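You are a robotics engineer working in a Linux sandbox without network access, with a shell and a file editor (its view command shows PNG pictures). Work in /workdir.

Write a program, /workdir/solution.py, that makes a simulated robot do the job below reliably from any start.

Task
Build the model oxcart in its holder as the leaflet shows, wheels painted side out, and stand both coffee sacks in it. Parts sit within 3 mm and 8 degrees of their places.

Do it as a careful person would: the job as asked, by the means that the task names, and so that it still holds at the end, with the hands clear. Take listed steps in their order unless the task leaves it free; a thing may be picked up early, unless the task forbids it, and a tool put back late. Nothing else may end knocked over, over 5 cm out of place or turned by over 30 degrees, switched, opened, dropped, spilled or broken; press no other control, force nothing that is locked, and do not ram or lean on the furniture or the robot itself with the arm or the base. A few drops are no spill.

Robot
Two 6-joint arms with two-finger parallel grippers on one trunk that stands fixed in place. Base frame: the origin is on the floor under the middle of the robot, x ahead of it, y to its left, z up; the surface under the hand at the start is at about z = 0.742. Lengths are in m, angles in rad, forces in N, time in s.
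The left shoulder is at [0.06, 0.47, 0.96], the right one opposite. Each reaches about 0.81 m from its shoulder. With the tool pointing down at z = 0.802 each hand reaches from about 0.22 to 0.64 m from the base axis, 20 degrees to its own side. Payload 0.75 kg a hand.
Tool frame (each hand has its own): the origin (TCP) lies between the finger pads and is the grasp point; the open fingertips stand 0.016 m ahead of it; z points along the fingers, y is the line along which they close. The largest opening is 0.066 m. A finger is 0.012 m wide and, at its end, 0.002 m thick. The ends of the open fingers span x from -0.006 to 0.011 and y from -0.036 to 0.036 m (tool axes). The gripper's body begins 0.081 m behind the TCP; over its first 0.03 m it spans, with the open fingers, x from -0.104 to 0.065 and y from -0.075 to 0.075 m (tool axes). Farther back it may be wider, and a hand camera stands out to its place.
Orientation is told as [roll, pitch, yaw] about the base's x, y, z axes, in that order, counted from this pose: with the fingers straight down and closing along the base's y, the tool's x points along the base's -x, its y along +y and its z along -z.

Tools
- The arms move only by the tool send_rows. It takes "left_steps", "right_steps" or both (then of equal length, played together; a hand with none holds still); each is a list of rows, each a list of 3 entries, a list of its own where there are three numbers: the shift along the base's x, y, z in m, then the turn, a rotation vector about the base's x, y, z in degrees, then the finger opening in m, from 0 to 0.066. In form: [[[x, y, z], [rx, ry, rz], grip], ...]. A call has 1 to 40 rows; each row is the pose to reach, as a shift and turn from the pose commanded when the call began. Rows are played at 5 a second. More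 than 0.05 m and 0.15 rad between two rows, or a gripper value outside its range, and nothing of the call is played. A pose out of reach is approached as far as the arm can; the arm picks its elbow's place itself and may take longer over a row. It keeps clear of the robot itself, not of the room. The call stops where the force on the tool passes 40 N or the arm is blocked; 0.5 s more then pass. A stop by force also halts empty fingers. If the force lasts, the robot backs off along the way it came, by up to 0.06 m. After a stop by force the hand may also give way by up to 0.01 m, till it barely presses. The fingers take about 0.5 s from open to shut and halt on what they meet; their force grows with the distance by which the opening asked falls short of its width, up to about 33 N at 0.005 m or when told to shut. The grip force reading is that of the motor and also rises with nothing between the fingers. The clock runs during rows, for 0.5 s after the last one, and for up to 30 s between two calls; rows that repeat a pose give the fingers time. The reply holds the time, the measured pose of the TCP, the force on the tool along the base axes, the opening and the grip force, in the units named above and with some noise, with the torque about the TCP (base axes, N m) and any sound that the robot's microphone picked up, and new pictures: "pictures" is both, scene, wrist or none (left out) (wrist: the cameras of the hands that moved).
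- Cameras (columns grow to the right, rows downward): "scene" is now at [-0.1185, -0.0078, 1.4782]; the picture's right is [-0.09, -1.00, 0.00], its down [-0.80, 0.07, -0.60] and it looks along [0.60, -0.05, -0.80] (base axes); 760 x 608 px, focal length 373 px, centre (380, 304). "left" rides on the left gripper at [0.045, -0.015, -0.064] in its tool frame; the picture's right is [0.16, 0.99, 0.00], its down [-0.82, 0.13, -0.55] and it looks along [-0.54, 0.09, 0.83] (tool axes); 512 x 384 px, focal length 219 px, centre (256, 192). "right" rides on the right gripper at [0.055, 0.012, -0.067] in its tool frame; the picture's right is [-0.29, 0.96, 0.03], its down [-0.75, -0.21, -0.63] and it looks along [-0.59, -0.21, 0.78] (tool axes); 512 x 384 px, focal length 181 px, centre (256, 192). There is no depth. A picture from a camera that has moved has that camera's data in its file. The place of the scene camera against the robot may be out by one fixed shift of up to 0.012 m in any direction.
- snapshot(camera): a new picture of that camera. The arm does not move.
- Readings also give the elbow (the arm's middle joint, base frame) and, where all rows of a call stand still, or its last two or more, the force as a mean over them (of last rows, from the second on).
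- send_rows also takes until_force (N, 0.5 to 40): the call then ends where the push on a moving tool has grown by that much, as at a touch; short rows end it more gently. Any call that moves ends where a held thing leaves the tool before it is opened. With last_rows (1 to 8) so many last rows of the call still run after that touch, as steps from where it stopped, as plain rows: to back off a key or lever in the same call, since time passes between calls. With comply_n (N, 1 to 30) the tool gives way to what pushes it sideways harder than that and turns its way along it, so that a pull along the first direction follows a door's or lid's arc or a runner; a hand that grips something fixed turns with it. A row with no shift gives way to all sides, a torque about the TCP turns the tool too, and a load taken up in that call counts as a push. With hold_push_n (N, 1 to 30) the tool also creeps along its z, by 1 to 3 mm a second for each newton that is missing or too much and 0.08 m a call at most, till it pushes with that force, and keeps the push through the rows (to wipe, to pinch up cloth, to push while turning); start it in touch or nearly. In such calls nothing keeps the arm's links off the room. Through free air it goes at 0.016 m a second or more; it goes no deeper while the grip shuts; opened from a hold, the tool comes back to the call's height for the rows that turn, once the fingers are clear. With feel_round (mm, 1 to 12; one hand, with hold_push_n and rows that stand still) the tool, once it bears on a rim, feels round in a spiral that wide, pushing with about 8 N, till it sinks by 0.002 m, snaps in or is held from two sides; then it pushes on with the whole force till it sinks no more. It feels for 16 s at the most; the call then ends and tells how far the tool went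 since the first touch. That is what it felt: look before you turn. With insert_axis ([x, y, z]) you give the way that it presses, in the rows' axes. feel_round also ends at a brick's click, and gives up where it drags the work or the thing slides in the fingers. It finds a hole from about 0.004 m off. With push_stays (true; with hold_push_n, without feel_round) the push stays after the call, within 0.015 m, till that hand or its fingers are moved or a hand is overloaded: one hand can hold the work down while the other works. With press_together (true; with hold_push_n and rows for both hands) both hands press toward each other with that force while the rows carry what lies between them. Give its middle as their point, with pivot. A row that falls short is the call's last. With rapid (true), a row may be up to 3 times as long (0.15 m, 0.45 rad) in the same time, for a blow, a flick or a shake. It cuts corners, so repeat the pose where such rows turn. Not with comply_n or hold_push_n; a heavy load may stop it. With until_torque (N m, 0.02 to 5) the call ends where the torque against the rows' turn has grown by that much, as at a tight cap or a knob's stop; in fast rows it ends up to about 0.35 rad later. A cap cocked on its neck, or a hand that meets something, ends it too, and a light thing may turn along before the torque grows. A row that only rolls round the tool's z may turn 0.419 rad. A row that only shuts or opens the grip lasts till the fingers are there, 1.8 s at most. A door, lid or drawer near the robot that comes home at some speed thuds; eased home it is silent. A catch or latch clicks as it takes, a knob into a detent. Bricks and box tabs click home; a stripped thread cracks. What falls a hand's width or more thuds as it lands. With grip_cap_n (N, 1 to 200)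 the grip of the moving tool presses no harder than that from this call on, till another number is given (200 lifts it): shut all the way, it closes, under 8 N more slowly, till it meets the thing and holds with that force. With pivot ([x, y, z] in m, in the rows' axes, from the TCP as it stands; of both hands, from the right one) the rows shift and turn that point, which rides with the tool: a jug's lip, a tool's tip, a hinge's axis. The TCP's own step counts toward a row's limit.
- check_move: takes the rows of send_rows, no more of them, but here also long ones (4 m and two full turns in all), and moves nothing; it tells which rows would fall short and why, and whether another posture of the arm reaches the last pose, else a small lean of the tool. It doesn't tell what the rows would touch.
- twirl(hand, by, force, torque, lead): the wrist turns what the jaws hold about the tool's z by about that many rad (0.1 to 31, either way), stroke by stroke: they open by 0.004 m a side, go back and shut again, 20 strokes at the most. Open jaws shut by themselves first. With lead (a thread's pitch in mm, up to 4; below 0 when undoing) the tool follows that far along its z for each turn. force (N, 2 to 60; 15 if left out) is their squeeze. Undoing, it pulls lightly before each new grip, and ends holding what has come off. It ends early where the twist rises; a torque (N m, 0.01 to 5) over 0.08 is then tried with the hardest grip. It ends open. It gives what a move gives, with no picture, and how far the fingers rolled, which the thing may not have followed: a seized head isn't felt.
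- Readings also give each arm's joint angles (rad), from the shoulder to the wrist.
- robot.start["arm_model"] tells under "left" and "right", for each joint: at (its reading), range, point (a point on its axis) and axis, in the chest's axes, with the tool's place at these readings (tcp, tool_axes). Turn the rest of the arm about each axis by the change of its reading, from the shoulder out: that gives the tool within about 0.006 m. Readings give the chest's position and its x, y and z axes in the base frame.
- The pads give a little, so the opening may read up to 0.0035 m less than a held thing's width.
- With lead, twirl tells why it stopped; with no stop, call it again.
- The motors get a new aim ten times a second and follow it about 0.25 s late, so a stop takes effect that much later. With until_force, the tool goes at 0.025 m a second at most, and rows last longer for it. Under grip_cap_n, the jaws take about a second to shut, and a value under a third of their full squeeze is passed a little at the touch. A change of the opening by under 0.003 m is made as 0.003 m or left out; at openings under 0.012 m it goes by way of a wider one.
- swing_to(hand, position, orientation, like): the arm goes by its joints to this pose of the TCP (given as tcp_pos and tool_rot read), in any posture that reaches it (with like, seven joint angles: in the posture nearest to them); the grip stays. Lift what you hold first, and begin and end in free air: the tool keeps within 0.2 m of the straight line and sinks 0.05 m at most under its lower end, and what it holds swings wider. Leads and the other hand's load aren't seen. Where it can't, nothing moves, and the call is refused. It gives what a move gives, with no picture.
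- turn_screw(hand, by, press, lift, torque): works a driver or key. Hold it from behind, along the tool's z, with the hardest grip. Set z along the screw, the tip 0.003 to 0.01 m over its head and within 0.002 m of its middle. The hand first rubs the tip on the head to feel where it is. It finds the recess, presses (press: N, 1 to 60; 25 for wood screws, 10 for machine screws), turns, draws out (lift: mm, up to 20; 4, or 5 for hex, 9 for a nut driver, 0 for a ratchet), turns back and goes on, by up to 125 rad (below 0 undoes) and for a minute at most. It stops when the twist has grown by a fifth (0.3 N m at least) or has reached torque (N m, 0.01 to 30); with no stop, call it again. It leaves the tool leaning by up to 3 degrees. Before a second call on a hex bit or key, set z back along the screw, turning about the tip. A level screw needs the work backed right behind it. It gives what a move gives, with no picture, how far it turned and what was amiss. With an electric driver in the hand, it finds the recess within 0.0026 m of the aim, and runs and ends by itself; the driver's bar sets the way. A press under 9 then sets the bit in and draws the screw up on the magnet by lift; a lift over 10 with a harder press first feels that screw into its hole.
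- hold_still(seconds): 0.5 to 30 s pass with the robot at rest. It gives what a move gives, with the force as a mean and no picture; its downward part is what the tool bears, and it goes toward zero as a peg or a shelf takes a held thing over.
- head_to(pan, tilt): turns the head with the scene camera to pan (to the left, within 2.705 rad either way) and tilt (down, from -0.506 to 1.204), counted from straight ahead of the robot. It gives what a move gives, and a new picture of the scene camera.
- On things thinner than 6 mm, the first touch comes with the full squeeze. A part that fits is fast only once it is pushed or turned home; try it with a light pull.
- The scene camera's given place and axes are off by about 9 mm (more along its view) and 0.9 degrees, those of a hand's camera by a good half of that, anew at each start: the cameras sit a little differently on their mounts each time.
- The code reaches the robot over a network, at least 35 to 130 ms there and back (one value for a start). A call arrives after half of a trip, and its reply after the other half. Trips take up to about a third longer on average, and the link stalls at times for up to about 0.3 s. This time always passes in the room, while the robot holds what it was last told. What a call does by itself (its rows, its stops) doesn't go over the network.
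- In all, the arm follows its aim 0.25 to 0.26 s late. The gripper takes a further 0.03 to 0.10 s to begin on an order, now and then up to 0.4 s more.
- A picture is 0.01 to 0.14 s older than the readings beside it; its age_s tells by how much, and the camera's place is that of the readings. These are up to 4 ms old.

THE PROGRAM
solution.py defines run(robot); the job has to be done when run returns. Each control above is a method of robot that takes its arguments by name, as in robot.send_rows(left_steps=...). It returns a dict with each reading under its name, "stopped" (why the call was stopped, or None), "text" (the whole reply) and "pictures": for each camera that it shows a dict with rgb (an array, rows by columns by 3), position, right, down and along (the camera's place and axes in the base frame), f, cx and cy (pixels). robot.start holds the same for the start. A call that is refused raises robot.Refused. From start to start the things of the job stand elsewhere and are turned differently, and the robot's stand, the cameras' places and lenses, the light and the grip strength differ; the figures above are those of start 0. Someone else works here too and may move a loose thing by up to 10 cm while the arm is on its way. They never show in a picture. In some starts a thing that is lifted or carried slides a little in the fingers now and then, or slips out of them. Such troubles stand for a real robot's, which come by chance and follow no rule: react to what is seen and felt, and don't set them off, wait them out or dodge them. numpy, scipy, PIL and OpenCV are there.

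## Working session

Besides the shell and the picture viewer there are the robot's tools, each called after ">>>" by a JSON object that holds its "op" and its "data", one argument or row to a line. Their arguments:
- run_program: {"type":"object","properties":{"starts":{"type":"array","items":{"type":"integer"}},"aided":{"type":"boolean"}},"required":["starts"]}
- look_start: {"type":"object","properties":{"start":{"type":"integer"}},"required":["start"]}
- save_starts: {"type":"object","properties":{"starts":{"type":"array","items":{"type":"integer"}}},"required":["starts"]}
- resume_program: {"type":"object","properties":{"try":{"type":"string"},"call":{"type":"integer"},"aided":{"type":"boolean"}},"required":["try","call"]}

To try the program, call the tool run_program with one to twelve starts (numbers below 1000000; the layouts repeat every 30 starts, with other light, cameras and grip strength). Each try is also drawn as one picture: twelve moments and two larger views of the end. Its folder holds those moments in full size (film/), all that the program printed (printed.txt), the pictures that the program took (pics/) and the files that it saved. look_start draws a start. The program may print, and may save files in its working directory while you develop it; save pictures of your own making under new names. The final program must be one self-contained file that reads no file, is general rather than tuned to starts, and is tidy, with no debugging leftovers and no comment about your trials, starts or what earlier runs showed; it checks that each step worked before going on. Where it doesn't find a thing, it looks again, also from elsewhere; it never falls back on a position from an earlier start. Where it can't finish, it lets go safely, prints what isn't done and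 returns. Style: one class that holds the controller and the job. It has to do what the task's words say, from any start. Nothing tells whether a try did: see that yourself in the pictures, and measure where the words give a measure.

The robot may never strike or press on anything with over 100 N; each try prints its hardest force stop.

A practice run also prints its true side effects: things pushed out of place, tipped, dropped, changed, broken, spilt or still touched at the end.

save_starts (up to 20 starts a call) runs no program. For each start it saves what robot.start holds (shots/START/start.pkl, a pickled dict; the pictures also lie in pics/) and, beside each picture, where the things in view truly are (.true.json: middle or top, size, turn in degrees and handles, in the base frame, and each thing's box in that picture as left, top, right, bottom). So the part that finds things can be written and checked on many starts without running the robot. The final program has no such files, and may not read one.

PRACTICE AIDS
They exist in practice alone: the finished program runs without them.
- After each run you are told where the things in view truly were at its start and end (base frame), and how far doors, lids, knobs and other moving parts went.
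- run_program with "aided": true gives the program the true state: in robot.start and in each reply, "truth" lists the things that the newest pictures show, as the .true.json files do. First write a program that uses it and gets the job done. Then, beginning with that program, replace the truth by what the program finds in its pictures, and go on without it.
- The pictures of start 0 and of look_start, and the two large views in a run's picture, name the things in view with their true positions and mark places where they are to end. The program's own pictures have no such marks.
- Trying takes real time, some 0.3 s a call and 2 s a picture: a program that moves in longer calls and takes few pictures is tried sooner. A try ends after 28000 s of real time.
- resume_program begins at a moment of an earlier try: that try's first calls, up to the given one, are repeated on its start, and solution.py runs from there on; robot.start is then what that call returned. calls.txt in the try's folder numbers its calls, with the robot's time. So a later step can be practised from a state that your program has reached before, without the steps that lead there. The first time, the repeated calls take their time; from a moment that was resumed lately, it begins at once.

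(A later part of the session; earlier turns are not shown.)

```bash
cd /workdir && cat src/70_plan.py
```

```text
    # ------------------------------------------------------------ planning

    def goal_frame(self, target, height=0.0):
        return self.cart.pose @ pose(target.rotation, (target.place + height * target.way) * self.mm)

    def ghosts(self):
        """The room that the parts still to come will take up, the wheels' way on included."""
        return [(SHAPES[target.kind], scaled(self.goal_frame(target, height), self.tuning[SCALE]))
                for target in LEAFLET if not self.part_at(target)
                for height in (range(0, 70, 13) if target.kind == "wheel" else [0])]

    def part_at(self, target):
        return next((body for body in self.bodies if body.home is target), None)

    @staticmethod
    def symmetries(kind):
        return np.array([pose(rz(2 * np.pi * k / SYMMETRY[kind])) for k in range(SYMMETRY[kind])])

    def grips(self, body):
        """The tool's poses on the body; the last one is the present grip if it is held."""
        points, tools, widths, costs = GRIPS[body.kind]
        tools, widths = tools.copy(), widths * self.mm
        tools[:, :3, 3] += points * self.mm
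        if body.holder:
            tools, widths, costs = np.r_[tools, [inverse(body.pose)]], np.r_[widths, body.holder.width], np.r_[costs, 0]
        return Record(tools=tools, widths=widths, costs=costs, slop=1.5 * (np.arange(len(tools)) >= len(points)))

    def options(self, body, grips, frames, costs=0.0, shifts=np.zeros((1, 3))):
        """Every way in which an arm reaches the body at these poses, each pose moved by each shift."""
        turned = np.array(frames)[:, None] @ self.symmetries(body.kind)
        tools = turned[:, :, None] @ grips.tools
        up, height = tools[..., 2, :3], (tools[..., 2, 3] - self.table) / MM
        palm = height + (up @ SHAPES["palm"].corners.T).min(axis=-1)
        up = np.where([0, 1, 0], -np.abs(up), up)
        tips = height + (up @ SHAPES["finger"].corners.T).min(axis=-1) + up[..., 1] * (grips.widths / MM / 2 + 4)
        floor = min(apply(self.solid(body, frames[0])[1], body.shape.corners)[:, 2].min() - self.table, 0) / MM
        frame, variant, grip = np.nonzero((palm > floor + 4 - grips.slop) & (tips > floor - 3 * grips.slop))
        cost = (costs + np.zeros(len(frames)))[frame] + grips.costs[grip] + 0.1 * np.maximum(12 - palm[frame, variant, grip], 0)
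        tools = np.repeat(tools[frame, variant, grip][:, None], len(shifts), axis=1)
        tools[..., :3, 3] += shifts
        cost = cost[:, None] + np.array([strain(joints_for(side, tools)) for side in SIDES])
        side, row, moved = np.nonzero(np.isfinite(cost))
        return Record(side=side, grip=grip[row], frame=frame[row], tool=tools[row, moved], cost=cost[side, row, moved],
                      station=frame[row] * len(shifts) + moved, stations=len(frames) * len(shifts), steps={})

    def free_spots(self, body):
        """Spots of the table on which the body is out of the way, the best first."""
        spots = np.array(list(itertools.product(np.arange(0.2, 0.56, 0.025), np.arange(-0.5, 0.51, 0.025), [0])))
        spots = spots[(spots[:, :2] @ self.tabletop[:, :2].T + self.tabletop[:, 2] < -body.shape.radius * MM).all(axis=1)]
        space = np.min([distance_to(shape, apply(np.linalg.inv(matrix), spots + (self.table + height) * UP))
                        for shape, matrix in self.scenery(body) + self.ghosts() for height in (0.005, 0.07)], axis=0)
        space = space - body.shape.radius
        merit = np.minimum(space, 50) + self.rng.uniform(0, 25, len(spots)) - 25 * np.abs(spots[:, 1])
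        return spots[np.argsort(-merit)[:45]]

    def rest_options(self, body, grips):
        """The ways to lay the body down on a free spot of the table."""
        lies = [(rz(angle * DEG) @ rotation, 3 * number) for number, (rotation, period) in
                enumerate(LIES[body.kind][:2 if body.kind == "collar" else 1]) for angle in range(0, period, 20)]
        dislike = 8 * (body.kind in ("post", "side board", "end board"))
        return self.options(body, grips, [self.resting(body.shape, rotation, self.table * UP) for rotation, _ in lies],
                            np.array([cost + dislike for _, cost in lies]), self.free_spots(body))

    def hand_room(self, side, tool, gap, obstacles):
        """The room in mm round the fingers and round the rest of the arm."""
        joints = joints_for(side, tool)
        if not np.isfinite(joints).all():
            return -99, -99
        solids = arm_solids(side, joints, gap)
        return clearance(solids[:2], obstacles, 4), self.room(solids[2:4], obstacles, 12)

    def way_out(self, side, tool, gap, obstacles, ways, slop, load=None, hindrances=()):
        """The first of the ways (lists of shifts) that is clear for hand and load, and a cost for how tight it is."""
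        for shifts in ways:
            cost, joints = 0.0, joints_for(side, np.array([tool, shift(shifts[-1]) @ tool]))
            stops = np.vstack([np.linspace(a, b, 2 + int(norm(b - a) / 0.012))
                               for a, b in zip([0.003 * unit(shifts[0]), *shifts], shifts)])
            for stop in stops if np.abs(joints[1] - joints[0]).max() < 0.8 else ():
                fingers, palm = self.hand_room(side, shift(stop) @ tool, gap, obstacles)
                if fingers < 1 - slop or palm < 4 - slop or (
                        load and clearance([(load[0], shift(stop) @ load[1])], hindrances, 3) < 1):
                    break
                cost = max(cost, 0.7 * max(2.5 - fingers, 0) + 0.2 * (12 - palm))
            else:
                if np.abs(joints[1] - joints[0]).max() < 0.8:
                    return shifts, cost
        return None, np.inf

    def station(self, body, grips, options, index, obstacles, target=None, taking=False):
        """Works out one option: how the hand comes and goes, both empty and loaded."""
        side, grip, tool = SIDES[options.side[index]], options.grip[index], options.tool[index]
        step = Record(action=self.pick if taking else self.fit_in if target else self.lay_down, arm=self.arms[side],
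                      tool=tool, frame=tool @ inverse(grips.tools[grip]), width=grips.widths[grip], cost=np.inf,
                      target=target, drop=target.drops[options.frame[index]] if target and not taking else 0)
        solid, slop = self.solid(body, step.frame), grips.slop[grip]
        back, level = -tool[:3, 2], unit(-tool[:3, 2] * [1, 1, 0])
        ways = [[0.04 * back], [0.04 * UP], [0.04 * unit(back + level)], [0.018 * back, 0.018 * back + 0.04 * UP]]
        for slack, dislike in ((0.007, 0), (0.004, 1)) if taking else ((0.005, 0), (0.003, 0.5)):
            step.opening = min(step.width + 2 * slack, WIDE)
            fingers, palm = self.hand_room(side, tool, step.opening, obstacles + [solid])
            if fingers > -0.5 - slop and palm > 4 - slop:
                step.empty, cost = self.way_out(side, tool, step.opening, obstacles + [solid], ways[:3 if taking else 4], slop)
                step.cost = cost + dislike
                if np.isfinite(cost):
                    break
        if np.isfinite(step.cost):
            ways = [[0.035 * UP], *([0.007 * UP, 0.01 * UP + 0.06 * rz(a) @ level] for a in (0, -0.8, 0.8))]
            hindrances = obstacles
            if target:
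                way = self.cart.pose[:3, :3] @ target.way
                inside = max((self.goal_frame(target, target.depth) - step.frame)[:3, 3] @ way, 0)
                ways = [[(inside + 0.016) * way], [(inside + 0.003) * way, (inside + 0.005) * way + 0.025 * UP]]
                hindrances = self.scenery(body, self.cart, *(other for other in self.bodies if other.home))
            elif body.stocked and taking:
                ways, hindrances = ways[:1], []
            step.loaded, cost = self.way_out(side, tool, step.width, obstacles, ways, slop, solid, hindrances)
            step.cost += cost / 2
        return step

    def meeting(self, body, grips, giver, given, variant, taken):
        """Works out where and how one hand passes the body to the other."""
        sides = SIDES[giver], SIDES[1 - giver]
        tools = grips.tools[given], self.symmetries(body.kind)[variant] @ grips.tools[taken]
        gaps = np.minimum(grips.widths[[given, taken]] + [0.01, 0.014], WIDE)
        step = Record(action=self.hand_over, arm=self.arms[sides[1]], width=grips.widths[taken], opening=gaps[1], cost=np.inf)
        for backs in ((0, 0), (0, 0.012), (0.012, 0), (0, 0.035), (0.035, 0)):
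            first, second = (fingers_at(tool @ shift(-back * Z), gap) + [(SHAPES["palm"], scaled(tool @ shift(-back * Z)))]
                             for tool, gap, back in zip(tools, gaps, backs))
            if clearance(first, second, 7) < 6 - grips.slop[given] or clearance(second, [self.solid(body, np.eye(4))], 3) < 2:
                return step
        frames = np.array([pose(turn(unit(self.rng.normal(size=3)) * self.rng.uniform(0, 1) ** 0.4 * np.pi)) for _ in range(800)] * 8)
        frames[:, :3, 3] = self.rng.uniform([0.2, -0.25, 0.08], [0.42, 0.25, 0.24], (len(frames), 3)) + self.table * UP
        joints = [joints_for(side, frames @ tool) for side, tool in zip(sides, tools)]
        over = apply(inverse(self.cart.pose), frames[:, :3, 3])
        cost = sum(strain(joints_for(side, frames @ tool @ shift(-back * Z)))
                   for side, tool in zip(sides, tools) for back in (0, 0.04))
        cost += 8 * (frames[:, 2, 3] - self.table) + 0.7 * ((np.abs(over[:, 1]) < 0.08) & (over[:, 0] > -0.24))
        cost += 0.15 * sum(np.nan_to_num(np.abs(angles[:, 3])) for angles in joints)
        for index in np.argsort(cost)[:40]:
            if np.isfinite(cost[index]) and all(self.room(arm_solids(side, angles[index], WIDE)[:4], self.scenery(body), 26) > 25
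                                                for side, angles in zip(sides, joints)):
                if self.room([self.solid(body, frames[index])], self.scenery(body), 26) > 25:
                    step.frame, step.tool, step.cost = frames[index], frames[index] @ tools[1], max(cost[index] - 3, 0) / 2
                    step.empty = [-0.04 * step.tool[:3, 2]]
                    break
        return step

    def choices(self, body, target):
        """All that may be done with the body on its way to the target."""
        grips = self.grips(body)
        lay = self.rest_options(body, grips)
        turned = self.symmetries(body.kind)[:, None] @ grips.tools
        facing = dot(grips.tools[:, None, None, :3, 2], turned[..., :3, 2])
        apart = norm((grips.tools[:, None, None] - turned) @ [*FINGER_TIPS, 1])
        passing = np.where((facing < 0.35) & (apart > 0.02), 7 + 2 * np.maximum(facing + 0.4, 0) + grips.costs, np.inf)
        passing[..., grips.slop > 0] = np.inf
        take = Record(**{**vars(lay), "cost": self.taking_cost(lay) + np.where(grips.slop[lay.grip] > 0, np.inf, 6), "steps": {}})
        fit = self.options(body, grips, [self.goal_frame(target, drop) for drop in target.drops], np.array(target.drops) / 8)
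        return Record(grips=grips, lay=lay, take=take, fit=fit, passing=np.array([passing, passing]), meetings={})

    @staticmethod
    def taking_cost(options):
        """A camera that hangs below the fingers sees little of what they are to take."""
        return options.cost + 1.5 * np.maximum(-options.tool[:, 2, 0], 0)

    @staticmethod
    def prospects(choices):
        """The cost still to come for each hand and grip, and for each place of rest, by the number of new grips."""
        lay, take, fit = choices.lay, choices.take, choices.fit
        holds, rests = [np.full((2, len(choices.grips.tools)), np.inf)], []
        np.minimum.at(holds[0], (fit.side, fit.grip), fit.cost)
        for _ in range(REGRIPS):
            rests.append(np.full(lay.stations, np.inf))
            np.minimum.at(rests[-1], take.station, take.cost + holds[-1][take.side, take.grip])
            hold = np.minimum(holds[-1], (choices.passing + holds[-1][::-1, None, None]).min(axis=(2, 3)))
            np.minimum.at(hold.ravel(), lay.side * hold.shape[1] + lay.grip, lay.cost + rests[-1][lay.station])
            holds.append(hold)
        return holds, rests

    def plan(self, body, target, aside=False):
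        """The cheapest clear chain of steps that takes the body to the target, by way of the table if aside."""
        choices = self.choices(body, target)
        grips, lay, take, fit = choices.grips, choices.lay, choices.take, choices.fit
        first = self.options(body, grips, [self.where(body)])
        first.cost = self.taking_cost(first)
        near, later = self.scenery(body), self.scenery(body) + self.ghosts()

        def choose(options, costs, *details):
            index = costs.argmin() if len(costs) else None
            if index is None or not np.isfinite(costs[index]):
                raise Trouble("no way to bring the " + body.kind)
            if index not in options.steps:
                options.steps[index] = self.station(body, grips, options, index, *details)
                options.cost[index] += options.steps[index].cost
                surprises.append(options.steps[index].cost)
            chain.append(options.steps[index])
            return options.side[index], options.grip[index], options.station[index]

        for tries in range(1500):
            (holds, rests), chain, surprises = self.prospects(choices), [], [0.0]
            if aside:
                holds[-1][:] = np.inf
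                np.minimum.at(holds[-1], (lay.side, lay.grip), lay.cost + rests[-1][lay.station])
            if body.holder:
                side, grip = SIDES.index(body.holder.side), len(grips.tools) - 1
            else:
                side, grip, _ = choose(first, first.cost + holds[-1][first.side, first.grip], near, body.entered, True)
            for left in range(REGRIPS - 1, -2, -1):
                if np.isinf(sum(surprises)):
                    break
                fitting = np.where((fit.side == side) & (fit.grip == grip), fit.cost, np.inf)
                forced = aside and left == REGRIPS - 1
                if left < 0 or not forced and holds[0][side, grip] <= holds[left + 1][side, grip]:
                    choose(fit, fitting, near, target)
                    break
                laying = np.where((lay.side == side) & (lay.grip == grip), lay.cost + rests[left][lay.station], np.inf)
                passing = choices.passing[side, grip] + holds[left][1 - side]
                if forced or laying.min(initial=np.inf) <= passing.min():
                    spot = choose(lay, laying, near)[2]
                    side, grip, _ = choose(take, np.where(take.station == spot, take.cost + holds[left][take.side, take.grip],
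                                                          np.inf), later if aside else near, None, True)
                else:
                    key = (side, grip, *np.unravel_index(passing.argmin(), passing.shape))
                    if key not in choices.meetings:
                        choices.meetings[key] = self.meeting(body, grips, *key)
                        choices.passing[key] += choices.meetings[key].cost
                        surprises.append(choices.meetings[key].cost)
                    chain.append(choices.meetings[key])
                    side, grip = 1 - side, key[3]
            if sum(surprises) <= 0.3 + 0.02 * tries:
                self.tries = tries  # DEV
                return chain
        raise Trouble("no way to bring the " + body.kind)

    def rough_room(self, tools, gap, obstacles, far=15.0):
        """About how much room in mm the hand has at each of many poses."""
        hand = fingers_at(np.eye(4), gap) + [(SHAPES["palm"], scaled(np.eye(4)))]
        probes = np.vstack([apply(matrix, np.r_[shape.corners, shape.probes[::12]]) for shape, matrix in hand])
        points = probes @ tools[:, :3, :3].transpose(0, 2, 1) + tools[:, None, :3, 3]
        room = np.minimum((points[..., 2] - self.table) / MM, far)
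        for shape, matrix in obstacles:
            local = apply(np.linalg.inv(matrix), points)
            near = (np.abs(local - shape.middle) < shape.half + far).all(axis=-1)
            room[near] = np.minimum(room[near], distance_to(shape, local[near]))
        return room[:, probes[:, 2] < 0].min(axis=1)

    def touches(self, tools, stroke, obstacles):
        """The arms and tool poses from which the shut hand can make a stroke, those with most room first."""
        found = []
        for side in SIDES:
            cost = sum(strain(joints_for(side, shift(way) @ tools)) / 2 for way in (0, stroke)) + 2 * np.maximum(-tools[:, 2, 0], 0)
            index = np.flatnonzero(np.isfinite(cost))[:800]
            rooms = np.minimum(*(self.rough_room(shift(way) @ tools[index], 0, obstacles) for way in (0, stroke)))
            found += [(cost[k] - room, side, k) for k, room in zip(index, rooms) if room > 2]
        return [(self.arms[side], tools[k]) for _, side, k in sorted(found)[:12]]

    def plan_drag(self, body, strokes):
        """How the shut fingers can draw a body over the table by one of the strokes, the earlier the better."""
        group = [body] + self.carried(body)
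        solid, obstacles, others = self.solid(body), self.scenery(body), self.scenery(*group)
        points = apply(solid[1], body.shape.core + np.outer((0, 50, -50) if body.kind == "yoke" else 0, X))
        points[:, 2] = apply(solid[1], body.shape.corners)[:, 2].min() + (0.011 if body.shape.radius > 40 else 0.003)
        hooked = body.kind == "collar" and abs(body.pose[2, 2]) > 0.9
        angles = self.rng.uniform([-np.pi, 0, -np.pi], [np.pi, 1, np.pi], (20000, 3))
        axes = np.array([pose(aim(heading, lean ** 0.6, roll)) for heading, lean, roll in angles]) @ shift(-FINGER_ENDS)
        for stroke, point in itertools.product(strokes, points):
            if clearance([(body.shape, shift(u * stroke + 0.003 * UP) @ solid[1]) for u in np.linspace(0.2, 1, 5)], others, 1) < 0:
                continue
            behind = 0 if hooked else 0.207 - 0.2 * free_way([solid], point - 0.2 * unit(stroke), [point])[0]
            for arm, tool in self.touches(shift(point - behind * unit(stroke)) @ axes, stroke, others):
                for _ in range(0 if hooked else 20):
                    if clearance(fingers_at(tool, 0), [self.solid(other) for other in group], 4) < 3:
                        tool = shift(-0.003 * unit(stroke)) @ tool
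                ways = [[0.008 * UP, 0.008 * UP + 0.03 * way] for way in (UP, -tool[:3, 2], unit(stroke))]
                empty = self.way_out(arm.side, tool, 0, obstacles, ways, 1.5)[0]
                if empty and self.way_out(arm.side, tool, 0, others, [[stroke, *(stroke + empty)]], 1.5)[0]:
                    return Record(action=self.drag, arm=arm, tool=tool, frame=body.pose, stroke=stroke, empty=empty, cost=0)
        raise Trouble("no way to reach the " + body.kind)

    def strokes_into_the_open(self, body):
        """Shifts of a body over the table, first those that bring it nearer to an arm and clear of the rest."""
        strokes = np.array([rz(angle * DEG) @ [length, 0, 0] for length in (0.07, 0.045, 0.025) for angle in range(0, 360, 20)])
        core, obstacles, merits = apply(self.solid(body)[1], body.shape.core), self.scenery(body), []
        axes = [pose(aim(heading * DEG, lean * DEG)) for heading in range(0, 360, 15) for lean in (5, 20, 30, 40, 50)]
        for stroke in strokes:
            tools = shift(core + stroke) @ axes @ shift(-FINGER_TIPS)
            tools = tools[np.isfinite([joints_for(side, tools) for side in SIDES]).any(axis=(0, 2))]
            merits.append(np.exp(self.rough_room(tools, 0.03, obstacles, 10) / 4).sum() * self.rng.uniform(1, 1.3))
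        return strokes[np.argsort(merits)[::-1]]

    def hindrance(self, body, target):
        """The loose thing beside the target but for which the body could be brought there, if there is one."""
        way = [self.solid(body, self.goal_frame(target, height)) for height in (0, target.depth + 10)]
        loose = [other for other in self.bodies if other.kind in LIES and other.known
                 and other is not body and not (other.entered or other.stocked)]
        gaps = [clearance(way, [self.solid(other)], 60) for other in loose]
        for other in (loose[index] for index in np.argsort(gaps) if gaps[index] < 50):
            group = [other] + self.carried(other)
            for member in group:
                member.known = False
            try:
                self.plan(body, target)
                return other
            except Trouble:
                continue
            finally:
                for member in group:
                    member.known = True
        return None

    def strokes_aside(self, stand):
        """Short shifts that take a stand away from the growing cart but leave it about where it stood."""
        if stand.origin is None:
            stand.origin = self.middle(stand)
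        solids, ghosts = [self.solid(body) for body in [stand] + self.carried(stand)], self.ghosts()
        strokes = [rz(angle * DEG) @ [length, 0, 0] for length in (0.028, 0.016) for angle in range(0, 360, 15)]
        strokes = [stroke for stroke in strokes if norm(self.middle(stand) + stroke - stand.origin) < 0.045]
        gains = np.array([clearance([(shape, shift(stroke) @ matrix) for shape, matrix in solids], ghosts, 80) for stroke in strokes])
        return [strokes[index] for index in np.argsort(-gains) if gains[index] > clearance(solids, ghosts, 80) + 4]

    def effort(self, body, ghosts):
        """The least cost of taking the body in one of the plainest ways."""
        grips, obstacles, least = self.grips(body), self.scenery(body) + ghosts, np.inf
        options = self.options(body, grips, [body.pose])
        costs = self.taking_cost(options)
        for index in np.argsort(costs)[:40]:
            if costs[index] < least:
                least = min(least, costs[index] + self.station(body, grips, options, index, obstacles, None, True).cost)
        return least

    def choose_part(self, target):
        """The free part for the target that leaves the best ones for the like targets."""
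        targets = [target] + [other for other in LEAFLET
                              if other.kind == target.kind and other is not target and not self.part_at(other)]
        bodies = [body for body in self.bodies if body.kind == target.kind and not body.home]
        costs = np.full((len(targets), len(bodies)), 60.0)
        for row, other in zip(costs, targets):
            choices = self.choices(bodies[0], other)
            hold = self.prospects(choices)[0][2]
            for number, body in enumerate(bodies):
                if body.known:
                    first = self.options(body, choices.grips, [self.where(body)])
                    row[number] = (self.taking_cost(first) + hold[first.side, first.grip]).min(initial=60)
        costs[0] = 1.01 * costs[0] + [8 * body.setbacks - 99 * (bool(body.holder) or body.entered is target) for body in bodies]
        costs[0] += [20 * bool(body.stocked and np.isinf(self.effort(body, []))) for body in bodies]
        return bodies[min(itertools.permutations(range(len(bodies))), key=lambda order: costs[:, order].trace())[0]]

    def will_be_shut_in(self, body):
        """Whether the growing cart would hit the body or make it hard to take."""
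        ghosts = self.ghosts()
        return clearance([self.solid(body)], ghosts) < 12 or not self.effort(body, ghosts) < self.effort(body, []) + 1.5
```

```bash
cd /workdir && cat src/65_find.py; cat dev/debug.py dev/t_job.py; cat dev/lg.sh dev/mv.sh
```

```text
    # ------------------------------------------------------------ finding things

    def chart(self, views, centre=(0, 0, 0), radius=2.0, ceiling=0.03):
        """The spots close below a ceiling on which things may lie, and how sharply each view shows them."""
        cells = np.array(list(itertools.product(range(48, 280), range(-215, 215))))
        cells = cells[norm(cells * 0.003 - centre[:2]) < radius]
        spots = np.c_[cells * 0.003, np.full(len(cells), self.table)]
        scenery = self.scenery()
        if scenery:
            fall = free_way(scenery, spots + ceiling * UP, spots)
            kept = (fall > 0) & (fall * ceiling < 0.031)
            cells, spots = cells[kept], (spots + np.outer(1 - fall, ceiling * UP))[kept]
        sharp = np.zeros((len(views), len(spots)), np.float32)
        for view, row in zip(views, sharp):
            seen = apply(inverse(view.eye), spots + 0.007 * UP)
            shown = np.flatnonzero((seen[:, 2] > 0.05) & in_frame(view, project(view, seen), 8))
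            shown = shown[free_way(scenery + view.robot, view.eye[:3, 3], spots[shown] + 0.007 * UP) == 1]
            row[shown] = view.f * MM / norm(seen[shown])
        return Record(views=views, cells=cells, spots=spots, sharp=sharp)

    def resting(self, shape, rotation, spot):
        """The pose of a shape that lies with its core over a spot."""
        offset = -rotation @ shape.core
        offset[2] = -(shape.corners @ rotation[2]).min()
        return pose(rotation, spot + offset * self.mm)

    def is_vacant(self, shape, frame):
        inner = scaled(frame, self.tuning[SCALE]) @ shift(shape.core) * [0.7, 0.7, 0.7, 1] @ shift(-shape.core)
        return clearance([(shape, inner)], self.scenery(), 0) > -1

    def search(self, chart, shape, rotations, count=8):
        """The poses on the chart at which the shape matches the views best."""
        stride = 1 if shape.radius < 25 else 2
        keep = (chart.cells % stride == 0).all(axis=1)
        spots, weight = chart.spots[keep], np.minimum(chart.sharp[:, keep], 1)
        weight *= (-chart.sharp[:, keep]).argsort(axis=0).argsort(axis=0) < 6
        if shape.solids[0][1] in ("red", "yellow"):
            height = apply(self.resting(shape, rotations[0], np.zeros(3)), shape.core * self.mm)
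            tint = np.zeros(len(spots))
            for view, row in zip(chart.views, weight):
                pixels = (project(view, apply(inverse(view.eye), spots[row > 0] + height)) / 2).astype(int)
                paints = paint_map(view, 2, PAINTS.index(shape.solids[0][1]))
                tint[row > 0] += row[row > 0] * paints[tuple(np.clip(pixels[:, ::-1], 0, np.array(paints.shape) - 1).T)]
            weight *= tint > 38 * weight.sum(axis=0)
        spots, weight = spots[weight.any(axis=0)], weight[:, weight.any(axis=0)]
        ratings = np.zeros((len(rotations), len(spots)))
        tiles = spots[:, :2] // (0.1 if len(chart.views) > 1 else 0.2) @ [1, 100]
        for tile in np.unique(tiles):
            index = np.flatnonzero(tiles == tile)
            middle = spots[index].mean(axis=0)
            for rotation, rating in zip(rotations, ratings):
                matrix = scaled(self.resting(shape, rotation, middle), self.tuning[SCALE])
                sums = np.zeros((2, len(index)))
                for view, row in zip(chart.views, weight[:, index]):
                    if row.any():
                        step = int(np.clip(round(2.2 * stride * view.f * MM / norm(view.eye[:3, 3] - middle)), 1, 5))
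                        offsets = (spots[index[row > 0]] - middle) @ view.eye[:3, :3]
                        sums[:, row > 0] += row[row > 0] * slide_over(view, shape, inverse(view.eye) @ matrix, offsets, step)
                rating[index] = sums[0] / (sums[1] + 0.3)
        found = []
        while len(found) < count and ratings.size and ratings.max() > 0.03:
            which, spot = np.unravel_index(ratings.argmax(), ratings.shape)
            frame = self.resting(shape, rotations[which], spots[spot])
            vacant = self.is_vacant(shape, frame)
            if vacant:
                found.append(frame)
                self.rated = getattr(self, 'rated', []) + [ratings.max()]  # DEV
            ratings[:, norm(spots - spots[spot]) < (np.clip(0.6 * shape.radius, 12, 30) if vacant else 7) * MM] = 0
        return found

    def best_views(self, views, body):
        return sorted(views, key=lambda view: self.showing(view, body))[-8:]

    def examine(self, body, views, doubt):
        """The best fit of a body near its pose to the views that show it best."""
        views, first, results = self.best_views(views, body), body.pose, []
        for angle in np.arange(0, 22.5, 5.6) if body.shape is SHAPES["wheel"] else [0]:
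            body.pose = first @ pose(rz(angle * DEG))
            results += self.fit(views, [(body, doubt)])
        body.pose = first
        return max(results, key=lambda result: result.backing)

    def turn_post(self, post, result):
        """Turns the post's pose by quarter turns till its grooves lie where all views so far show them."""
        post.signs = post.signs + sum(groove_signs(sight) for sight in result.own)
        striped = (post.signs[0] - 0.15 * post.signs[1]) / (post.signs[1] + 0.3)
        quarters = np.argmax(striped + np.roll(striped, -1))
        post.pose, post.signs = post.pose @ pose(rz(quarters * QUARTER)), np.roll(post.signs, -quarters, axis=1)
        return quarters

    def locate(self, bodies, chart, views, lies):
        """Looks for bodies of one kind on the chart."""
        body = bodies[0]
        shape = ROUGH.get(body.kind, body.shape)
        if body.kind in SEATS:
            shape = make_shape(shape.solids + [(points + part.seat, paint) for part in self.carried(body)
                                               for points, paint in ROUGH.get(part.kind, part.shape).solids])
        rotations = [rz(angle * DEG) @ rotation for rotation, period in lies
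                     for angle in np.arange(0, period, min(22.5, 500 / shape.radius))]
        results = []
        self.rated = []  # DEV
        for frame in self.search(chart, shape, rotations, 3 + 2 * len(bodies)):
            trial = Record(**{**vars(body), "pose": frame, "shape": shape if body.kind in SEATS else body.shape})
            results.append(self.examine(trial, views, (3, 3, 1, 0.3, 0.3, 250 / shape.radius)))
        self.tried = results  # DEV
        for result in sorted(results, key=lambda result: 1.5 / np.sqrt(result.count + 1) - result.backing):
            missing = [body for body in bodies if not body.known]
            if missing and result.score > 0.55 + 1.5 / np.sqrt(result.count + 1) and self.is_vacant(body.shape, result.frame):
                missing[0].pose, missing[0].known = result.frame, True

    def find_stock(self, stand, views):
        """Finds the parts that a stand holds."""
        parts = self.carried(stand) if stand.known else []
        for part in parts:
            part.pose, part.known, part.signs = stand.pose @ shift(np.array(part.seat) * self.mm), True, 0
        for part in parts:
            for _ in range(2):
                result = self.examine(part, views, (1, 1, 0.5, 1, 1, 3))
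                part.pose = result.frame
                if part.kind != "post" or not self.turn_post(part, result):
                    break
            part.score = result.score  # DEV
            if result.score < 0.3:
                part.stocked, part.known = None, False

    def seek(self, body):
        """Looks for a body: where it was, round about, then all over the table."""
        sought = body.stocked or body
        for other in [sought] + self.carried(sought):
            other.known = False
        for far in (False, True)[sought.pose is None:]:
            centre, radius = (np.zeros(3), 2.0) if far else (self.middle(sought), 0.16)
            views = list(self.tour(1.0)) if far else self.views_of(centre, 0.2, [sought])
            if not far and sought.kind not in SEATS and self.examine(sought, views, LET_GO).score > 0.7:
                sought.known = self.look(sought, views, LET_GO)
            for ceiling in (0.03, 0.1):
                if not sought.known:
                    sought.entered, sought.signs = None, 0
                    self.locate([sought], self.chart(views, centre, radius, ceiling), views, LIES[sought.kind])
            if sought.known:
                self.find_stock(sought, views)
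                break
        if not body.known:
            raise Trouble(f"the {body.kind} is lost")

    def take_stock(self, views):
        """Finds the stands with their parts, then the loose parts."""
        for kind, seats in SEATS.items():
            stand = self.add_body(kind)
            for name, seat in seats:
                part = self.add_body(name)
                part.stocked, part.seat = stand, seat
            for some in (views[:1], views):
                if not stand.known:
                    self.locate([stand], self.chart(some), views, LIES[kind])
            self.find_stock(stand, views)
        for group in ({"wheel": 2, "yoke": 1, "sack": 2}, {"collar": 2, "pin": 3}):
            chart = self.chart(views)
            for kind, count in group.items():
                self.locate([self.add_body(kind) for _ in range(count)], chart, views, LIES[kind][:1])
        self.outline_table()

    def outline_table(self):
        """Notes the part of the table that is sure to be there: that between the things on it."""
        feet = np.vstack([apply(matrix, shape.corners) for shape, matrix in self.scenery()])
        self.tabletop = ConvexHull(feet[feet[:, 2] < self.table + 0.01, :2]).equations


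# ======================= development harness
import pickle, time, os, sys, traceback
cv2.setNumThreads(1)
try:
    import ctypes, glob as _g
    for _f in _g.glob(os.path.dirname(np.__file__)+'/../*.libs/*openblas*'):
        _l=ctypes.CDLL(_f)
        for _n in ('scipy_openblas_set_num_threads64_','scipy_openblas_set_num_threads','openblas_set_num_threads64_','openblas_set_num_threads'):
            if hasattr(_l,_n): getattr(_l,_n)(1)
except Exception: pass
np.set_printoptions(precision=2, suppress=True, linewidth=220, legacy='1.25')
class Counted:
    def __init__(s, robot): s.r=robot; s.start=robot.start; s.Refused=robot.Refused; s.n=0; s.clock=0; s.wait=0; s.truth={}
    def __getattr__(s, k):
        def f(**a):
            t=time.time(); s.n+=1; r=getattr(s.r,k)(**a); s.wait+=time.time()-t; s.clock=r.get('clock',s.clock); s.last=r
            if r.get('truth'): s.truth=r['truth']
            if r.get('stopped') or 'heard' in r.get('text',''): LOG('!!',k,r.get('stopped'),[l for l in r['text'].split('\n') if 'heard' in l or 'stopped' in l])
            return r
        return f
def LOG(*a):
    with open('log.txt','a') as f: print(f'[{ROBOT.n} {ROBOT.clock:.0f}s]',*[round(float(x),2) if isinstance(x,(float,np.floating)) else x for x in a],file=f)
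def strip(v): return Record(**{**{k:x for k,x in vars(v).items() if k not in('clear','robot')},'cache':{}})
class Pk(pickle.Pickler):
    def persistent_id(s,o):
        if isinstance(o,Record):
            for k,v in SHAPES.items():
                if v is o: return k
class Un(pickle.Unpickler):
    def persistent_load(s,k): return SHAPES[k]
def state(s): return {**{k:v for k,v in vars(s).items() if k not in('robot','seen','tried','rated')},'latest':{k:thin(v) for k,v in s.latest.items()}}
def thin(v): return Record(**{k:x for k,x in vars(v).items() if k not in('rgb','robot','cache')})
def show(c): return '>'.join(f"{s.action.__name__[0]}{s.arm.side[0].upper()}{np.arccos(-s.tool[2,2])/DEG*np.sign(s.tool[2,0]+1e-3):.0f}"+(f"d{s.drop}" if getattr(s,'drop',0) else '')+(f"!{x:.0f}" if (x:=s.cost+strain(joints_for(s.arm.side,s.tool)))>2.5 else '') for s in c)
def r1(x): return np.round(x,1).tolist()
class Dev(OxcartBuilder):
    def learn_from(s, view, doubt):
        d=super().learn_from(view,doubt)
        return d
    def follow(s, arm, path, *a, **k):
        q0=s.joints(arm);super().follow(arm,path,*a,**k);T=links(arm.side,path[-1])[2]
        with open('moves.txt','a') as f: print(ROBOT.n,arm.side[0],arm.held.kind[:3] if arm.held else '-',*a,'go',r1((T-links(arm.side,q0)[2])[:3,3]*1e3),'err',r1((s.tool(arm)-T)[:3,3]*1e3),'q',r1((s.joints(arm)-path[-1])*1e3),'lag',r1((arm.aim-arm.read)*1e3),''.join(map(str,arm.way*1)), file=f)
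    def snap(s, camera):
        v=super().snap(camera); v.truth=ROBOT.last.get('truth'); v.call=ROBOT.n; os.makedirs('v',exist_ok=True); cv2.imwrite('v/%d.png'%v.call,v.rgb); return v
    def look(s, body, views, doubt, guides=()):
        with open('looks.pkl','ab') as f: Pk(f).dump((ROBOT.n,state(s),body,[thin(v) for v in views],doubt,guides))
        p=body.pose; w=s.where(body)
        try: return super().look(body,views,doubt,guides)
        finally:
            r=s.seen;k=[1e3]*3+[1/DEG]*3
            LOG('  look',body.kind[:4],'%.2f/%.2f'%(r.score,r.backing),' '.join('%s%s%d:%.1f'%(x.view.camera[0],x.body.kind[0].upper(),x.count,x.score) for x in r.sights[-6:]),'d',r1(twist_between(p,body.pose)*k),'w',r1((s.where(body)-w)[:3,3]*1e3))
    def offset(s, body, target):
        o=super().offset(body,target);LOG('  offset',r1(o));return o
    def set_grip(s, arm, opening):
        super().set_grip(arm,opening)
        if opening==0: LOG('  gap',arm.gap*1e3,'of',getattr(arm,'width',0)*1e3)
    def plan(s, body, target, aside=False):
        with open('ckpt.pkl','ab') as f: Pk(f).dump((ROBOT.n,state(s)))
        c=super().plan(body,target,aside);LOG('PLAN',[i for i,g in enumerate(LEAFLET) if g is target][0],body.kind,'aside'*aside,show(c),r1(s.where(body)[:3,3]*1e3));return c
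    def plan_drag(s, body, strokes):
        c=super().plan_drag(body,strokes);LOG('DRAG',body.kind,show([c]),r1(body.pose[:3,3]*1e3),r1(c.stroke*1e3));print('(drag)',end='');return c
    def seek(s, body):
        try: return super().seek(body)
        finally: LOG('SEEK',body.kind,body.known,body.pose is None or (r1(body.pose[:3,3]*1e3),r1(body.pose[:3,2])),[(round(float(r.score),2),r.count) for r in getattr(s,'tried',[])])
    def recover(s, t, step):
        LOG('TROUBLE',t); s.troubles=getattr(s,'troubles',0)+1
        if s.troubles>LIMIT: raise SystemError('too many troubles')
        return super().recover(t,step)
    def bring(s, body, target, aside=False):
        t=getattr(s,'troubles',0);ok=super().bring(body,target,aside);t=getattr(s,'troubles',0)-t
        LOG('DONE' if ok else 'FAILED',body.kind);print(body.kind[:2]+'~'*aside+'*'*t+('' if ok else ' FAILED'),end=' ')
        if ROBOT.clock>UNTIL: raise SystemError('time')
        return ok
    def put_away(s, body):
        LOG('AWAY',body.kind);print('(away)',end='');return super().put_away(body)
    def review(s, bodies):
        with open('ckpt.pkl','ab') as f: Pk(f).dump((ROBOT.n,state(s)))
        LOG('REVIEW');return super().review(bodies)
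    def take_stock(s, views):
        super().take_stock(views);LOG('stock',r1(s.tuning*1e3),[x.kind for x in s.bodies if not x.known])
        with open('stock.pkl','wb') as f: Pk(f).dump((state(s),[thin(v) for v in views]))
LIMIT,UNTIL=12,1e9
def resume(b,run,call):
    with open(f'/workdir/runs/{run}/ckpt.pkl','rb') as f:
        while True:
            n,st=Un(f).load()
            if n==call: break
    vars(b).update(st);b.troubles=0;ROBOT.n=call;b.note(ROBOT.start)
    for v in b.latest.values(): v.rgb=np.zeros((384,512,3),np.uint8)
    for x in b.bodies:
        for k in ('home','entered'):
            g=getattr(x,k)
            if g: setattr(x,k,[t for t in LEAFLET if t.kind==g.kind and np.allclose(t.place,g.place,atol=3)][0])
def run(robot):
    global ROBOT
    ROBOT=Counted(robot); t=time.time(); b=Dev(ROBOT) if robot.start.get('clock',0)<1 else object.__new__(Dev); b.robot=ROBOT
    try: test(b)
    except Exception: LOG(traceback.format_exc()); print(traceback.format_exc()[-300:] if not isinstance(sys.exc_info()[1],SystemError) else sys.exc_info()[1])
    print(f'calls {ROBOT.n} clock {ROBOT.clock:.0f} real {time.time()-t:.0f} wait {ROBOT.wait:.0f} cpu {time.process_time():.0f}')
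def test(b):
    global LIMIT,UNTIL
    LIMIT,UNTIL=10,5000
    b.work()
#!/bin/sh
# lg.sh RUN START [N] [all]
f=/workdir/runs/$1_start$2/log.txt
if [ -z "$4" ]; then grep "^\[" $f | grep -v "  look\|offset\|Traceback\|\] stock\|  gap\|DONE" | sed 's/ [0-9]*s\]//;s/^\[//' | uniq -f1 | tail -${3:-10} | cut -c1-150; else grep "^\[" $f | grep -v "Traceback\|\] stock" | sed 's/ [0-9]*s\] */ /;s/^\[//;s/, / /g' | awk -v a=$3 -v b=$4 '$1>=a&&$1<=b' | cut -c1-190; fi
#!/bin/sh
# mv.sh RUN START FROM TO: moves and offsets, merged
d=/workdir/runs/$1_start$2
(sed 's/ lag.*\]//;s/ True//;s/ False//' $d/moves.txt | (if [ -z "$5" ]; then sed 's/ q \[.*//'; else cat; fi); grep "offset\|TROUBLE\|!!" $d/log.txt | sed 's/ [0-9]*s\] */ /;s/^\[//' | uniq) | sort -s -n -k1,1 | awk -v a=$3 -v b=$4 '$1>=a&&$1<=b' | sed 's/, / /g' | cut -c1-150
```

```bash
cd /workdir && for s in 30 35 37; do echo == $s; dev/lg.sh 022 $s 70 | cut -c1-110; done
```

```text
== 30
67 PLAN 2 collar aside pL22>lL22>pL22>fL-69 [344.0, -5.3, 741.9]
84 PLAN 2 collar aside lL29>pL22>fL-69 [331.6, 55.3, 747.6]
91 PLAN 4 pin aside pL22!3>lL22>pL11>fL-79 [375.8, 29.9, 747.4]
114 PLAN 4 pin aside lL24>pL11>fL-79 [370.8, 25.3, 776.5]
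120 PLAN 0 wheel  pL22>fL-69 [424.5, 246.6, 741.2]
131 PLAN 0 wheel  fL-69 [426.0, 245.8, 773.4]
150 PLAN 1 wheel  pR44>fR-46 [377.9, -152.9, 741.4]
161 PLAN 1 wheel  fR-46 [378.4, -151.1, 774.9]
181 PLAN 2 collar  pL22>fL-69 [500.6, 174.8, 743.1]
194 PLAN 2 collar  fL-33 [496.4, 174.8, 776.0]
216 PLAN 3 collar  pR44>fR-46 [519.9, -429.5, 741.4]
237 PLAN 3 collar  lR26>pR44>fR-48 [515.6, -428.4, 772.8]
243 PLAN 3 collar  pR44>fR-46 [526.1, -400.6, 742.4]
266 PLAN 3 collar  fR-53 [522.9, -392.4, 771.9]
303 PLAN 4 pin  pL11>fL-79 [452.2, 356.9, 748.9]
315 PLAN 4 pin  fL-48 [451.7, 358.3, 777.2]
334 PLAN 5 pin  pL0>lL0>pR44>fR-46 [371.2, 351.2, 747.8]
345 PLAN 5 pin  lL-1>pR44>fR-46 [372.0, 348.9, 783.7]
351 PLAN 5 pin  pR44>fR-46 [331.0, 180.9, 748.7]
366 PLAN 5 pin  fR-46 [329.2, 178.5, 780.1]
386 PLAN 6 post  pL55>fL55 [613.7, 361.6, 768.5]
398 PLAN 6 post  fL55 [613.9, 362.2, 800.9]
420 PLAN 7 post  pL55>hR-80>fR-55 [645.4, 262.7, 768.0]
434 PLAN 7 post  hR-46>fR-55 [642.9, 257.7, 799.7]
451 PLAN 7 post  fR-52 [365.0, 116.3, 844.3]
478 PLAN 8 post  pL33>fL33 [661.5, 213.9, 767.8]
493 PLAN 8 post  fL33 [660.0, 215.3, 798.8]
519 PLAN 9 post  pL44>fL44 [629.3, 312.0, 767.9]
532 PLAN 9 post  fL44 [628.3, 311.1, 799.8]
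553 PLAN 10 side board  pR-55>fR-55 [534.3, -257.6, 749.8]
565 PLAN 10 side board  fR-57 [533.3, -254.7, 782.3]
585 PLAN 11 side board  pR33>fR33 [540.7, -175.2, 750.4]
596 PLAN 11 side board  fR34 [539.6, -173.6, 782.5]
615 PLAN 12 end board  pR-66>fR-66d34!4 [537.8, -216.4, 750.0]
626 PLAN 12 end board  hL-47>hR76>fR66d34!4 [541.9, -219.4, 788.6]
644 PLAN 12 end board  hR86>fR66d34!4 [281.1, -34.1, 823.7]
661 PLAN 12 end board  fR66d34!4 [219.6, -121.1, 864.7]
682 PLAN 13 end board  pR22>fR22 [530.9, -299.3, 749.9]
694 PLAN 13 end board  fR27 [527.9, -301.5, 783.2]
721 PLAN 14 yoke  pL1>fL0 [369.2, 89.7, 741.4]
732 PLAN 14 yoke  fL1 [369.4, 91.5, 771.7]
770 PLAN 15 pin  pL22>fL-68 [315.9, 365.6, 747.5]
782 PLAN 15 pin  fL-67 [320.0, 362.6, 784.1]
816 PLAN 16 sack  pR44>fR44 [331.2, -315.1, 741.7]
827 PLAN 16 sack  fR44 [330.2, -315.8, 776.6]
849 PLAN 17 sack  pR33>fR33 [426.6, -456.6, 742.5]
862 PLAN 17 sack  fR33 [424.2, -455.8, 775.3]
890 REVIEW
== 35
68 PLAN 4 pin aside pL0>lL0>pL22>fL-68 [536.0, 214.5, 739.8]
78 PLAN 4 pin aside lL-3>pL22>fL-68 [537.7, 213.1, 774.0]
84 PLAN 4 pin aside pL33>lL33>pL22>fL-68 [513.9, 153.8, 739.3]
97 AWAY pin
101 TROUBLE no way to bring the pin
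115 SEEK pin True ([325.3, -141.8, 738.2], [0.0, 1.0, -0.0]) [(0.87, 301), (0.33, 63), (0.55, 100), (0.46, 86)
115 PLAN 4 pin aside pR0>lR0>pL22>fL-68 [325.3, -141.8, 738.2]
127 PLAN 4 pin aside lR-2>pL22>fL-68 [326.1, -141.9, 775.4]
133 PLAN 0 wheel  pL33>fL-67 [370.7, 284.5, 733.0]
150 PLAN 0 wheel  fL-70 [368.4, 290.0, 765.1]
172 PLAN 1 wheel  pR44>fR-48 [259.2, -1.6, 733.2]
185 PLAN 1 wheel  fR-46 [260.3, -1.7, 766.1]
205 PLAN 2 collar  pL33>fL-58 [346.5, 405.4, 733.3]
229 PLAN 2 collar  fL-52 [343.6, 403.3, 764.3]
279 PLAN 3 collar  pR0>lR0>pR44>fR-48 [519.1, -320.0, 732.6]
291 PLAN 3 collar  lR1>pR44>fR-46 [519.9, -320.7, 764.6]
297 PLAN 3 collar  pR44>fR-46 [325.4, -125.2, 732.2]
316 PLAN 3 collar  fR-45 [324.8, -130.3, 761.1]
342 PLAN 4 pin  pL22>fL-68 [358.4, -53.1, 740.3]
353 PLAN 4 pin  fL-69 [357.1, -53.5, 769.3]
373 PLAN 5 pin  pL-44>fL48 [702.2, 314.0, 739.4]
386 PLAN 5 pin  fL47!3 [700.3, 313.5, 771.0]
420 PLAN 6 post  pL11>fL11 [538.2, 416.2, 758.5]
433 PLAN 6 post  fL11 [539.3, 412.8, 794.9]
454 PLAN 7 post  pL22>fL22 [538.1, 367.4, 758.1]
460 TROUBLE the post isn't where it was
468 SEEK post True ([536.6, 367.4, 759.2], [0.0, -0.0, 1.0]) [(0.7, 1123), (0.43, 1045), (0.35, 1231), (0.39, 
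468 PLAN 7 post  pL33>fL33 [536.6, 367.4, 759.2]
480 PLAN 7 post  fL33 [536.0, 366.9, 793.5]
508 TROUBLE out of reach
511 PLAN 7 post  fL31 [522.9, 43.6, 825.5]
622 TROUBLE the post doesn't go in
624 FAILED post
624 PLAN 7 post  fL20 [522.2, 43.6, 842.1]
641 TROUBLE out of reach
644 PLAN 7 post  fL20 [521.1, 42.0, 847.6]
742 PLAN 8 post  pL0>fL0 [534.6, 318.2, 759.1]
755 PLAN 8 post  fL-2 [536.7, 318.0, 791.0]
780 PLAN 9 post  pL1>fL0 [533.3, 270.7, 758.9]
792 PLAN 9 post  fL1 [532.7, 268.8, 791.6]
822 PLAN 10 side board  pR55>hL-33>fL-55 [455.1, -112.4, 740.8]
833 PLAN 10 side board  hL56>fL55 [454.2, -110.7, 775.6]
850 PLAN 10 side board  fL55 [230.3, -24.9, 839.7]
872 PLAN 11 side board  pR55>fR55 [457.3, -189.4, 740.0]
884 PLAN 11 side board  fR56 [455.6, -190.7, 773.5]
904 PLAN 12 end board  pR55>fR55d12 [457.8, -229.0, 740.0]
916 PLAN 12 end board  fR55d12 [458.8, -229.0, 774.4]
936 PLAN 13 end board  pR33>fR33 [455.9, -150.1, 740.2]
948 PLAN 13 end board  fR35 [456.5, -150.2, 775.9]
1092 TROUBLE the end board doesn't go in
1095 PLAN 13 end board  fR78d24 [408.0, 91.1, 889.6]
1116 PLAN 14 yoke  pL11>fL11 [306.0, 530.1, 731.9]
1129 PLAN 14 yoke  fL12 [308.1, 531.6, 767.1]
1158 PLAN 15 pin  pL33>fL-57 [401.2, 483.2, 739.8]
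1170 PLAN 15 pin  fL-59 [405.0, 481.8, 773.4]
1250 PLAN 16 sack  pR44>fR44 [332.2, -362.3, 734.0]
1262 PLAN 16 sack  fR44 [331.8, -364.4, 769.1]
1304 TROUBLE the sack isn't in its place
1304 PLAN 16 sack  pL11>fL11 [490.4, 82.3, 816.6]
1319 PLAN 16 sack  fL11 [490.6, 80.7, 885.7]
1442 PLAN 17 sack  pR33>fR33 [469.8, -324.8, 733.2]
1454 PLAN 17 sack  fR33 [469.9, -324.1, 768.3]
1479 REVIEW
== 37
141 PLAN 2 collar aside lR27>pL-55>fL38 [488.1, -24.7, 759.6]
147 PLAN 2 collar aside pL-44>lL-44>pL-55>fL38 [465.3, 122.8, 734.6]
164 PLAN 2 collar aside lL-46>pL-55>fL38 [461.2, 122.3, 768.8]
170 PLAN 4 pin aside pL-11>lL-11>pL11>fL-79 [526.1, 204.7, 741.5]
182 PLAN 4 pin aside lL-11>pL11>fL-79 [526.6, 204.7, 775.6]
189 PLAN 0 wheel  pL-55>fL45!13 [302.7, 389.5, 734.9]
201 PLAN 0 wheel  fL45!14 [301.9, 387.9, 770.3]
221 PLAN 1 wheel  pR44>fR-48 [331.7, -185.9, 734.8]
232 PLAN 1 wheel  fR-47 [329.9, -184.9, 767.8]
252 PLAN 2 collar  pL-55>fL38 [326.5, 272.6, 737.0]
271 PLAN 2 collar  fL34 [323.8, 269.8, 769.5]
319 TROUBLE the collar isn't in its place
319 PLAN 2 collar  pL-45>fL-35 [511.5, 142.7, 793.8]
336 PLAN 2 collar  fL-34 [508.9, 184.4, 796.0]
355 PLAN 3 collar  pL11>lL11>pR44>fR-48 [276.2, 151.1, 736.5]
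367 PLAN 3 collar  lL12>pR44>fR-48 [277.1, 147.7, 769.7]
373 PLAN 3 collar  pR44>fR-48 [300.4, -75.0, 735.9]
397 PLAN 3 collar  fR-47 [292.2, -70.1, 763.5]
421 TROUBLE the collar doesn't show in the hand
424 PLAN 3 collar  lR-34>pR38>fR38 [529.5, -62.0, 789.6]
431 PLAN 3 collar  pR38>fR38 [326.8, -92.1, 753.6]
434 TROUBLE the collar isn't where it was
450 SEEK collar True ([320.6, -113.4, 734.6], [-0.0, -0.0, 1.0]) [(0.99, 462), (0.29, 155), (0.22, 110), (0.11
450 PLAN 3 collar  pR44>fR-46 [320.6, -113.4, 734.6]
471 PLAN 3 collar  fR-44 [311.3, -109.8, 764.1]
639 TROUBLE the collar doesn't go in
642 FAILED collar
642 PLAN 3 collar  fR-26 [525.9, -66.3, 784.2]
717 !! send_rows stopped in row 8 (right hand): the force on the tool passed its limit at 40 N (the readings a
718 TROUBLE stopped in row 8 (right hand): the force on the tool passed its limit at 40 N (the readings are fr
721 PLAN 3 collar  fR-30 [526.8, -57.8, 788.8]
799 !! send_rows stopped in row 8 (right hand): the force on the tool passed its limit at 40 N (the readings a
800 TROUBLE stopped in row 8 (right hand): the force on the tool passed its limit at 40 N (the readings are fr
803 PLAN 3 collar  lR-23>pR38>fR38 [525.6, -57.7, 787.6]
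810 PLAN 3 collar  pR38>fR38 [402.6, -69.3, 746.8]
822 PLAN 3 collar  fR39 [401.8, -71.0, 777.2]
856 PLAN 4 pin  pL11>lL11>pL33>fL-57 [631.8, 368.3, 741.8]
872 PLAN 4 pin  lL33>pL33>fL-57 [633.8, 368.0, 780.0]
878 PLAN 4 pin  pL36>fL-57 [327.7, 357.5, 744.6]
904 PLAN 4 pin  fL-58 [323.7, 360.0, 780.2]
1013 TROUBLE the pin doesn't go in
1016 PLAN 4 pin  fL-59 [511.8, 159.2, 835.6]
1119 PLAN 5 pin  pL22>lL22>pR22>fR-68 [276.7, 232.0, 741.4]
1149 PLAN 5 pin  lL34>pR22>fR-68 [277.4, 234.9, 780.9]
1155 PLAN 5 pin  pR27>fR-68 [293.4, -105.2, 745.0]
1179 PLAN 5 pin  fR-66 [286.3, -104.7, 768.6]
1199 PLAN 6 post  pL22>fL22 [557.8, 409.4, 761.8]
1224 PLAN 6 post  fL22 [557.0, 411.6, 802.1]
1300 PLAN 7 post  pL55>fL55 [516.4, 319.3, 761.8]
1328 PLAN 7 post  fL55 [515.1, 320.1, 800.1]
1382 PLAN 8 post  pL0>fL0 [537.1, 364.1, 761.7]
1413 PLAN 8 post  fL1 [536.3, 367.0, 803.4]
1473 PLAN 9 post  pL22>fL22 [495.5, 273.3, 761.7]
1500 PLAN 9 post  fL32 [491.7, 266.8, 802.9]
1607 TROUBLE the post doesn't go in
1609 PLAN 9 post  fL27 [461.7, 21.1, 850.2]
1641 PLAN 10 side board  pR-22>hL43>fL55 [538.2, -150.5, 744.2]
1655 PLAN 10 side board  hL40>fL55 [538.2, -150.8, 774.7]
1684 PLAN 10 side board  fL55 [313.2, -63.4, 821.2]
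1710 PLAN 11 side board  pR-55>fR-55 [588.4, -212.6, 743.6]
1726 PLAN 11 side board  fR-54 [585.3, -211.1, 777.6]
1746 PLAN 12 end board  pR-23>hL-44>fL-66d24 [563.5, -181.3, 744.0]
1762 PLAN 12 end board  hL-57>fL-66d24 [561.6, -180.0, 781.1]
1792 PLAN 12 end board  fL-64d24 [370.6, -187.9, 839.6]
1895 TROUBLE the end board doesn't go in
1897 PLAN 12 end board  fL-61d24 [580.1, 69.5, 891.7]
1999 TROUBLE the end board doesn't go in
2001 PLAN 12 end board  fL-60d24 [578.5, 71.1, 891.8]
2103 TROUBLE the end board doesn't go in
2103 AWAY end board
```

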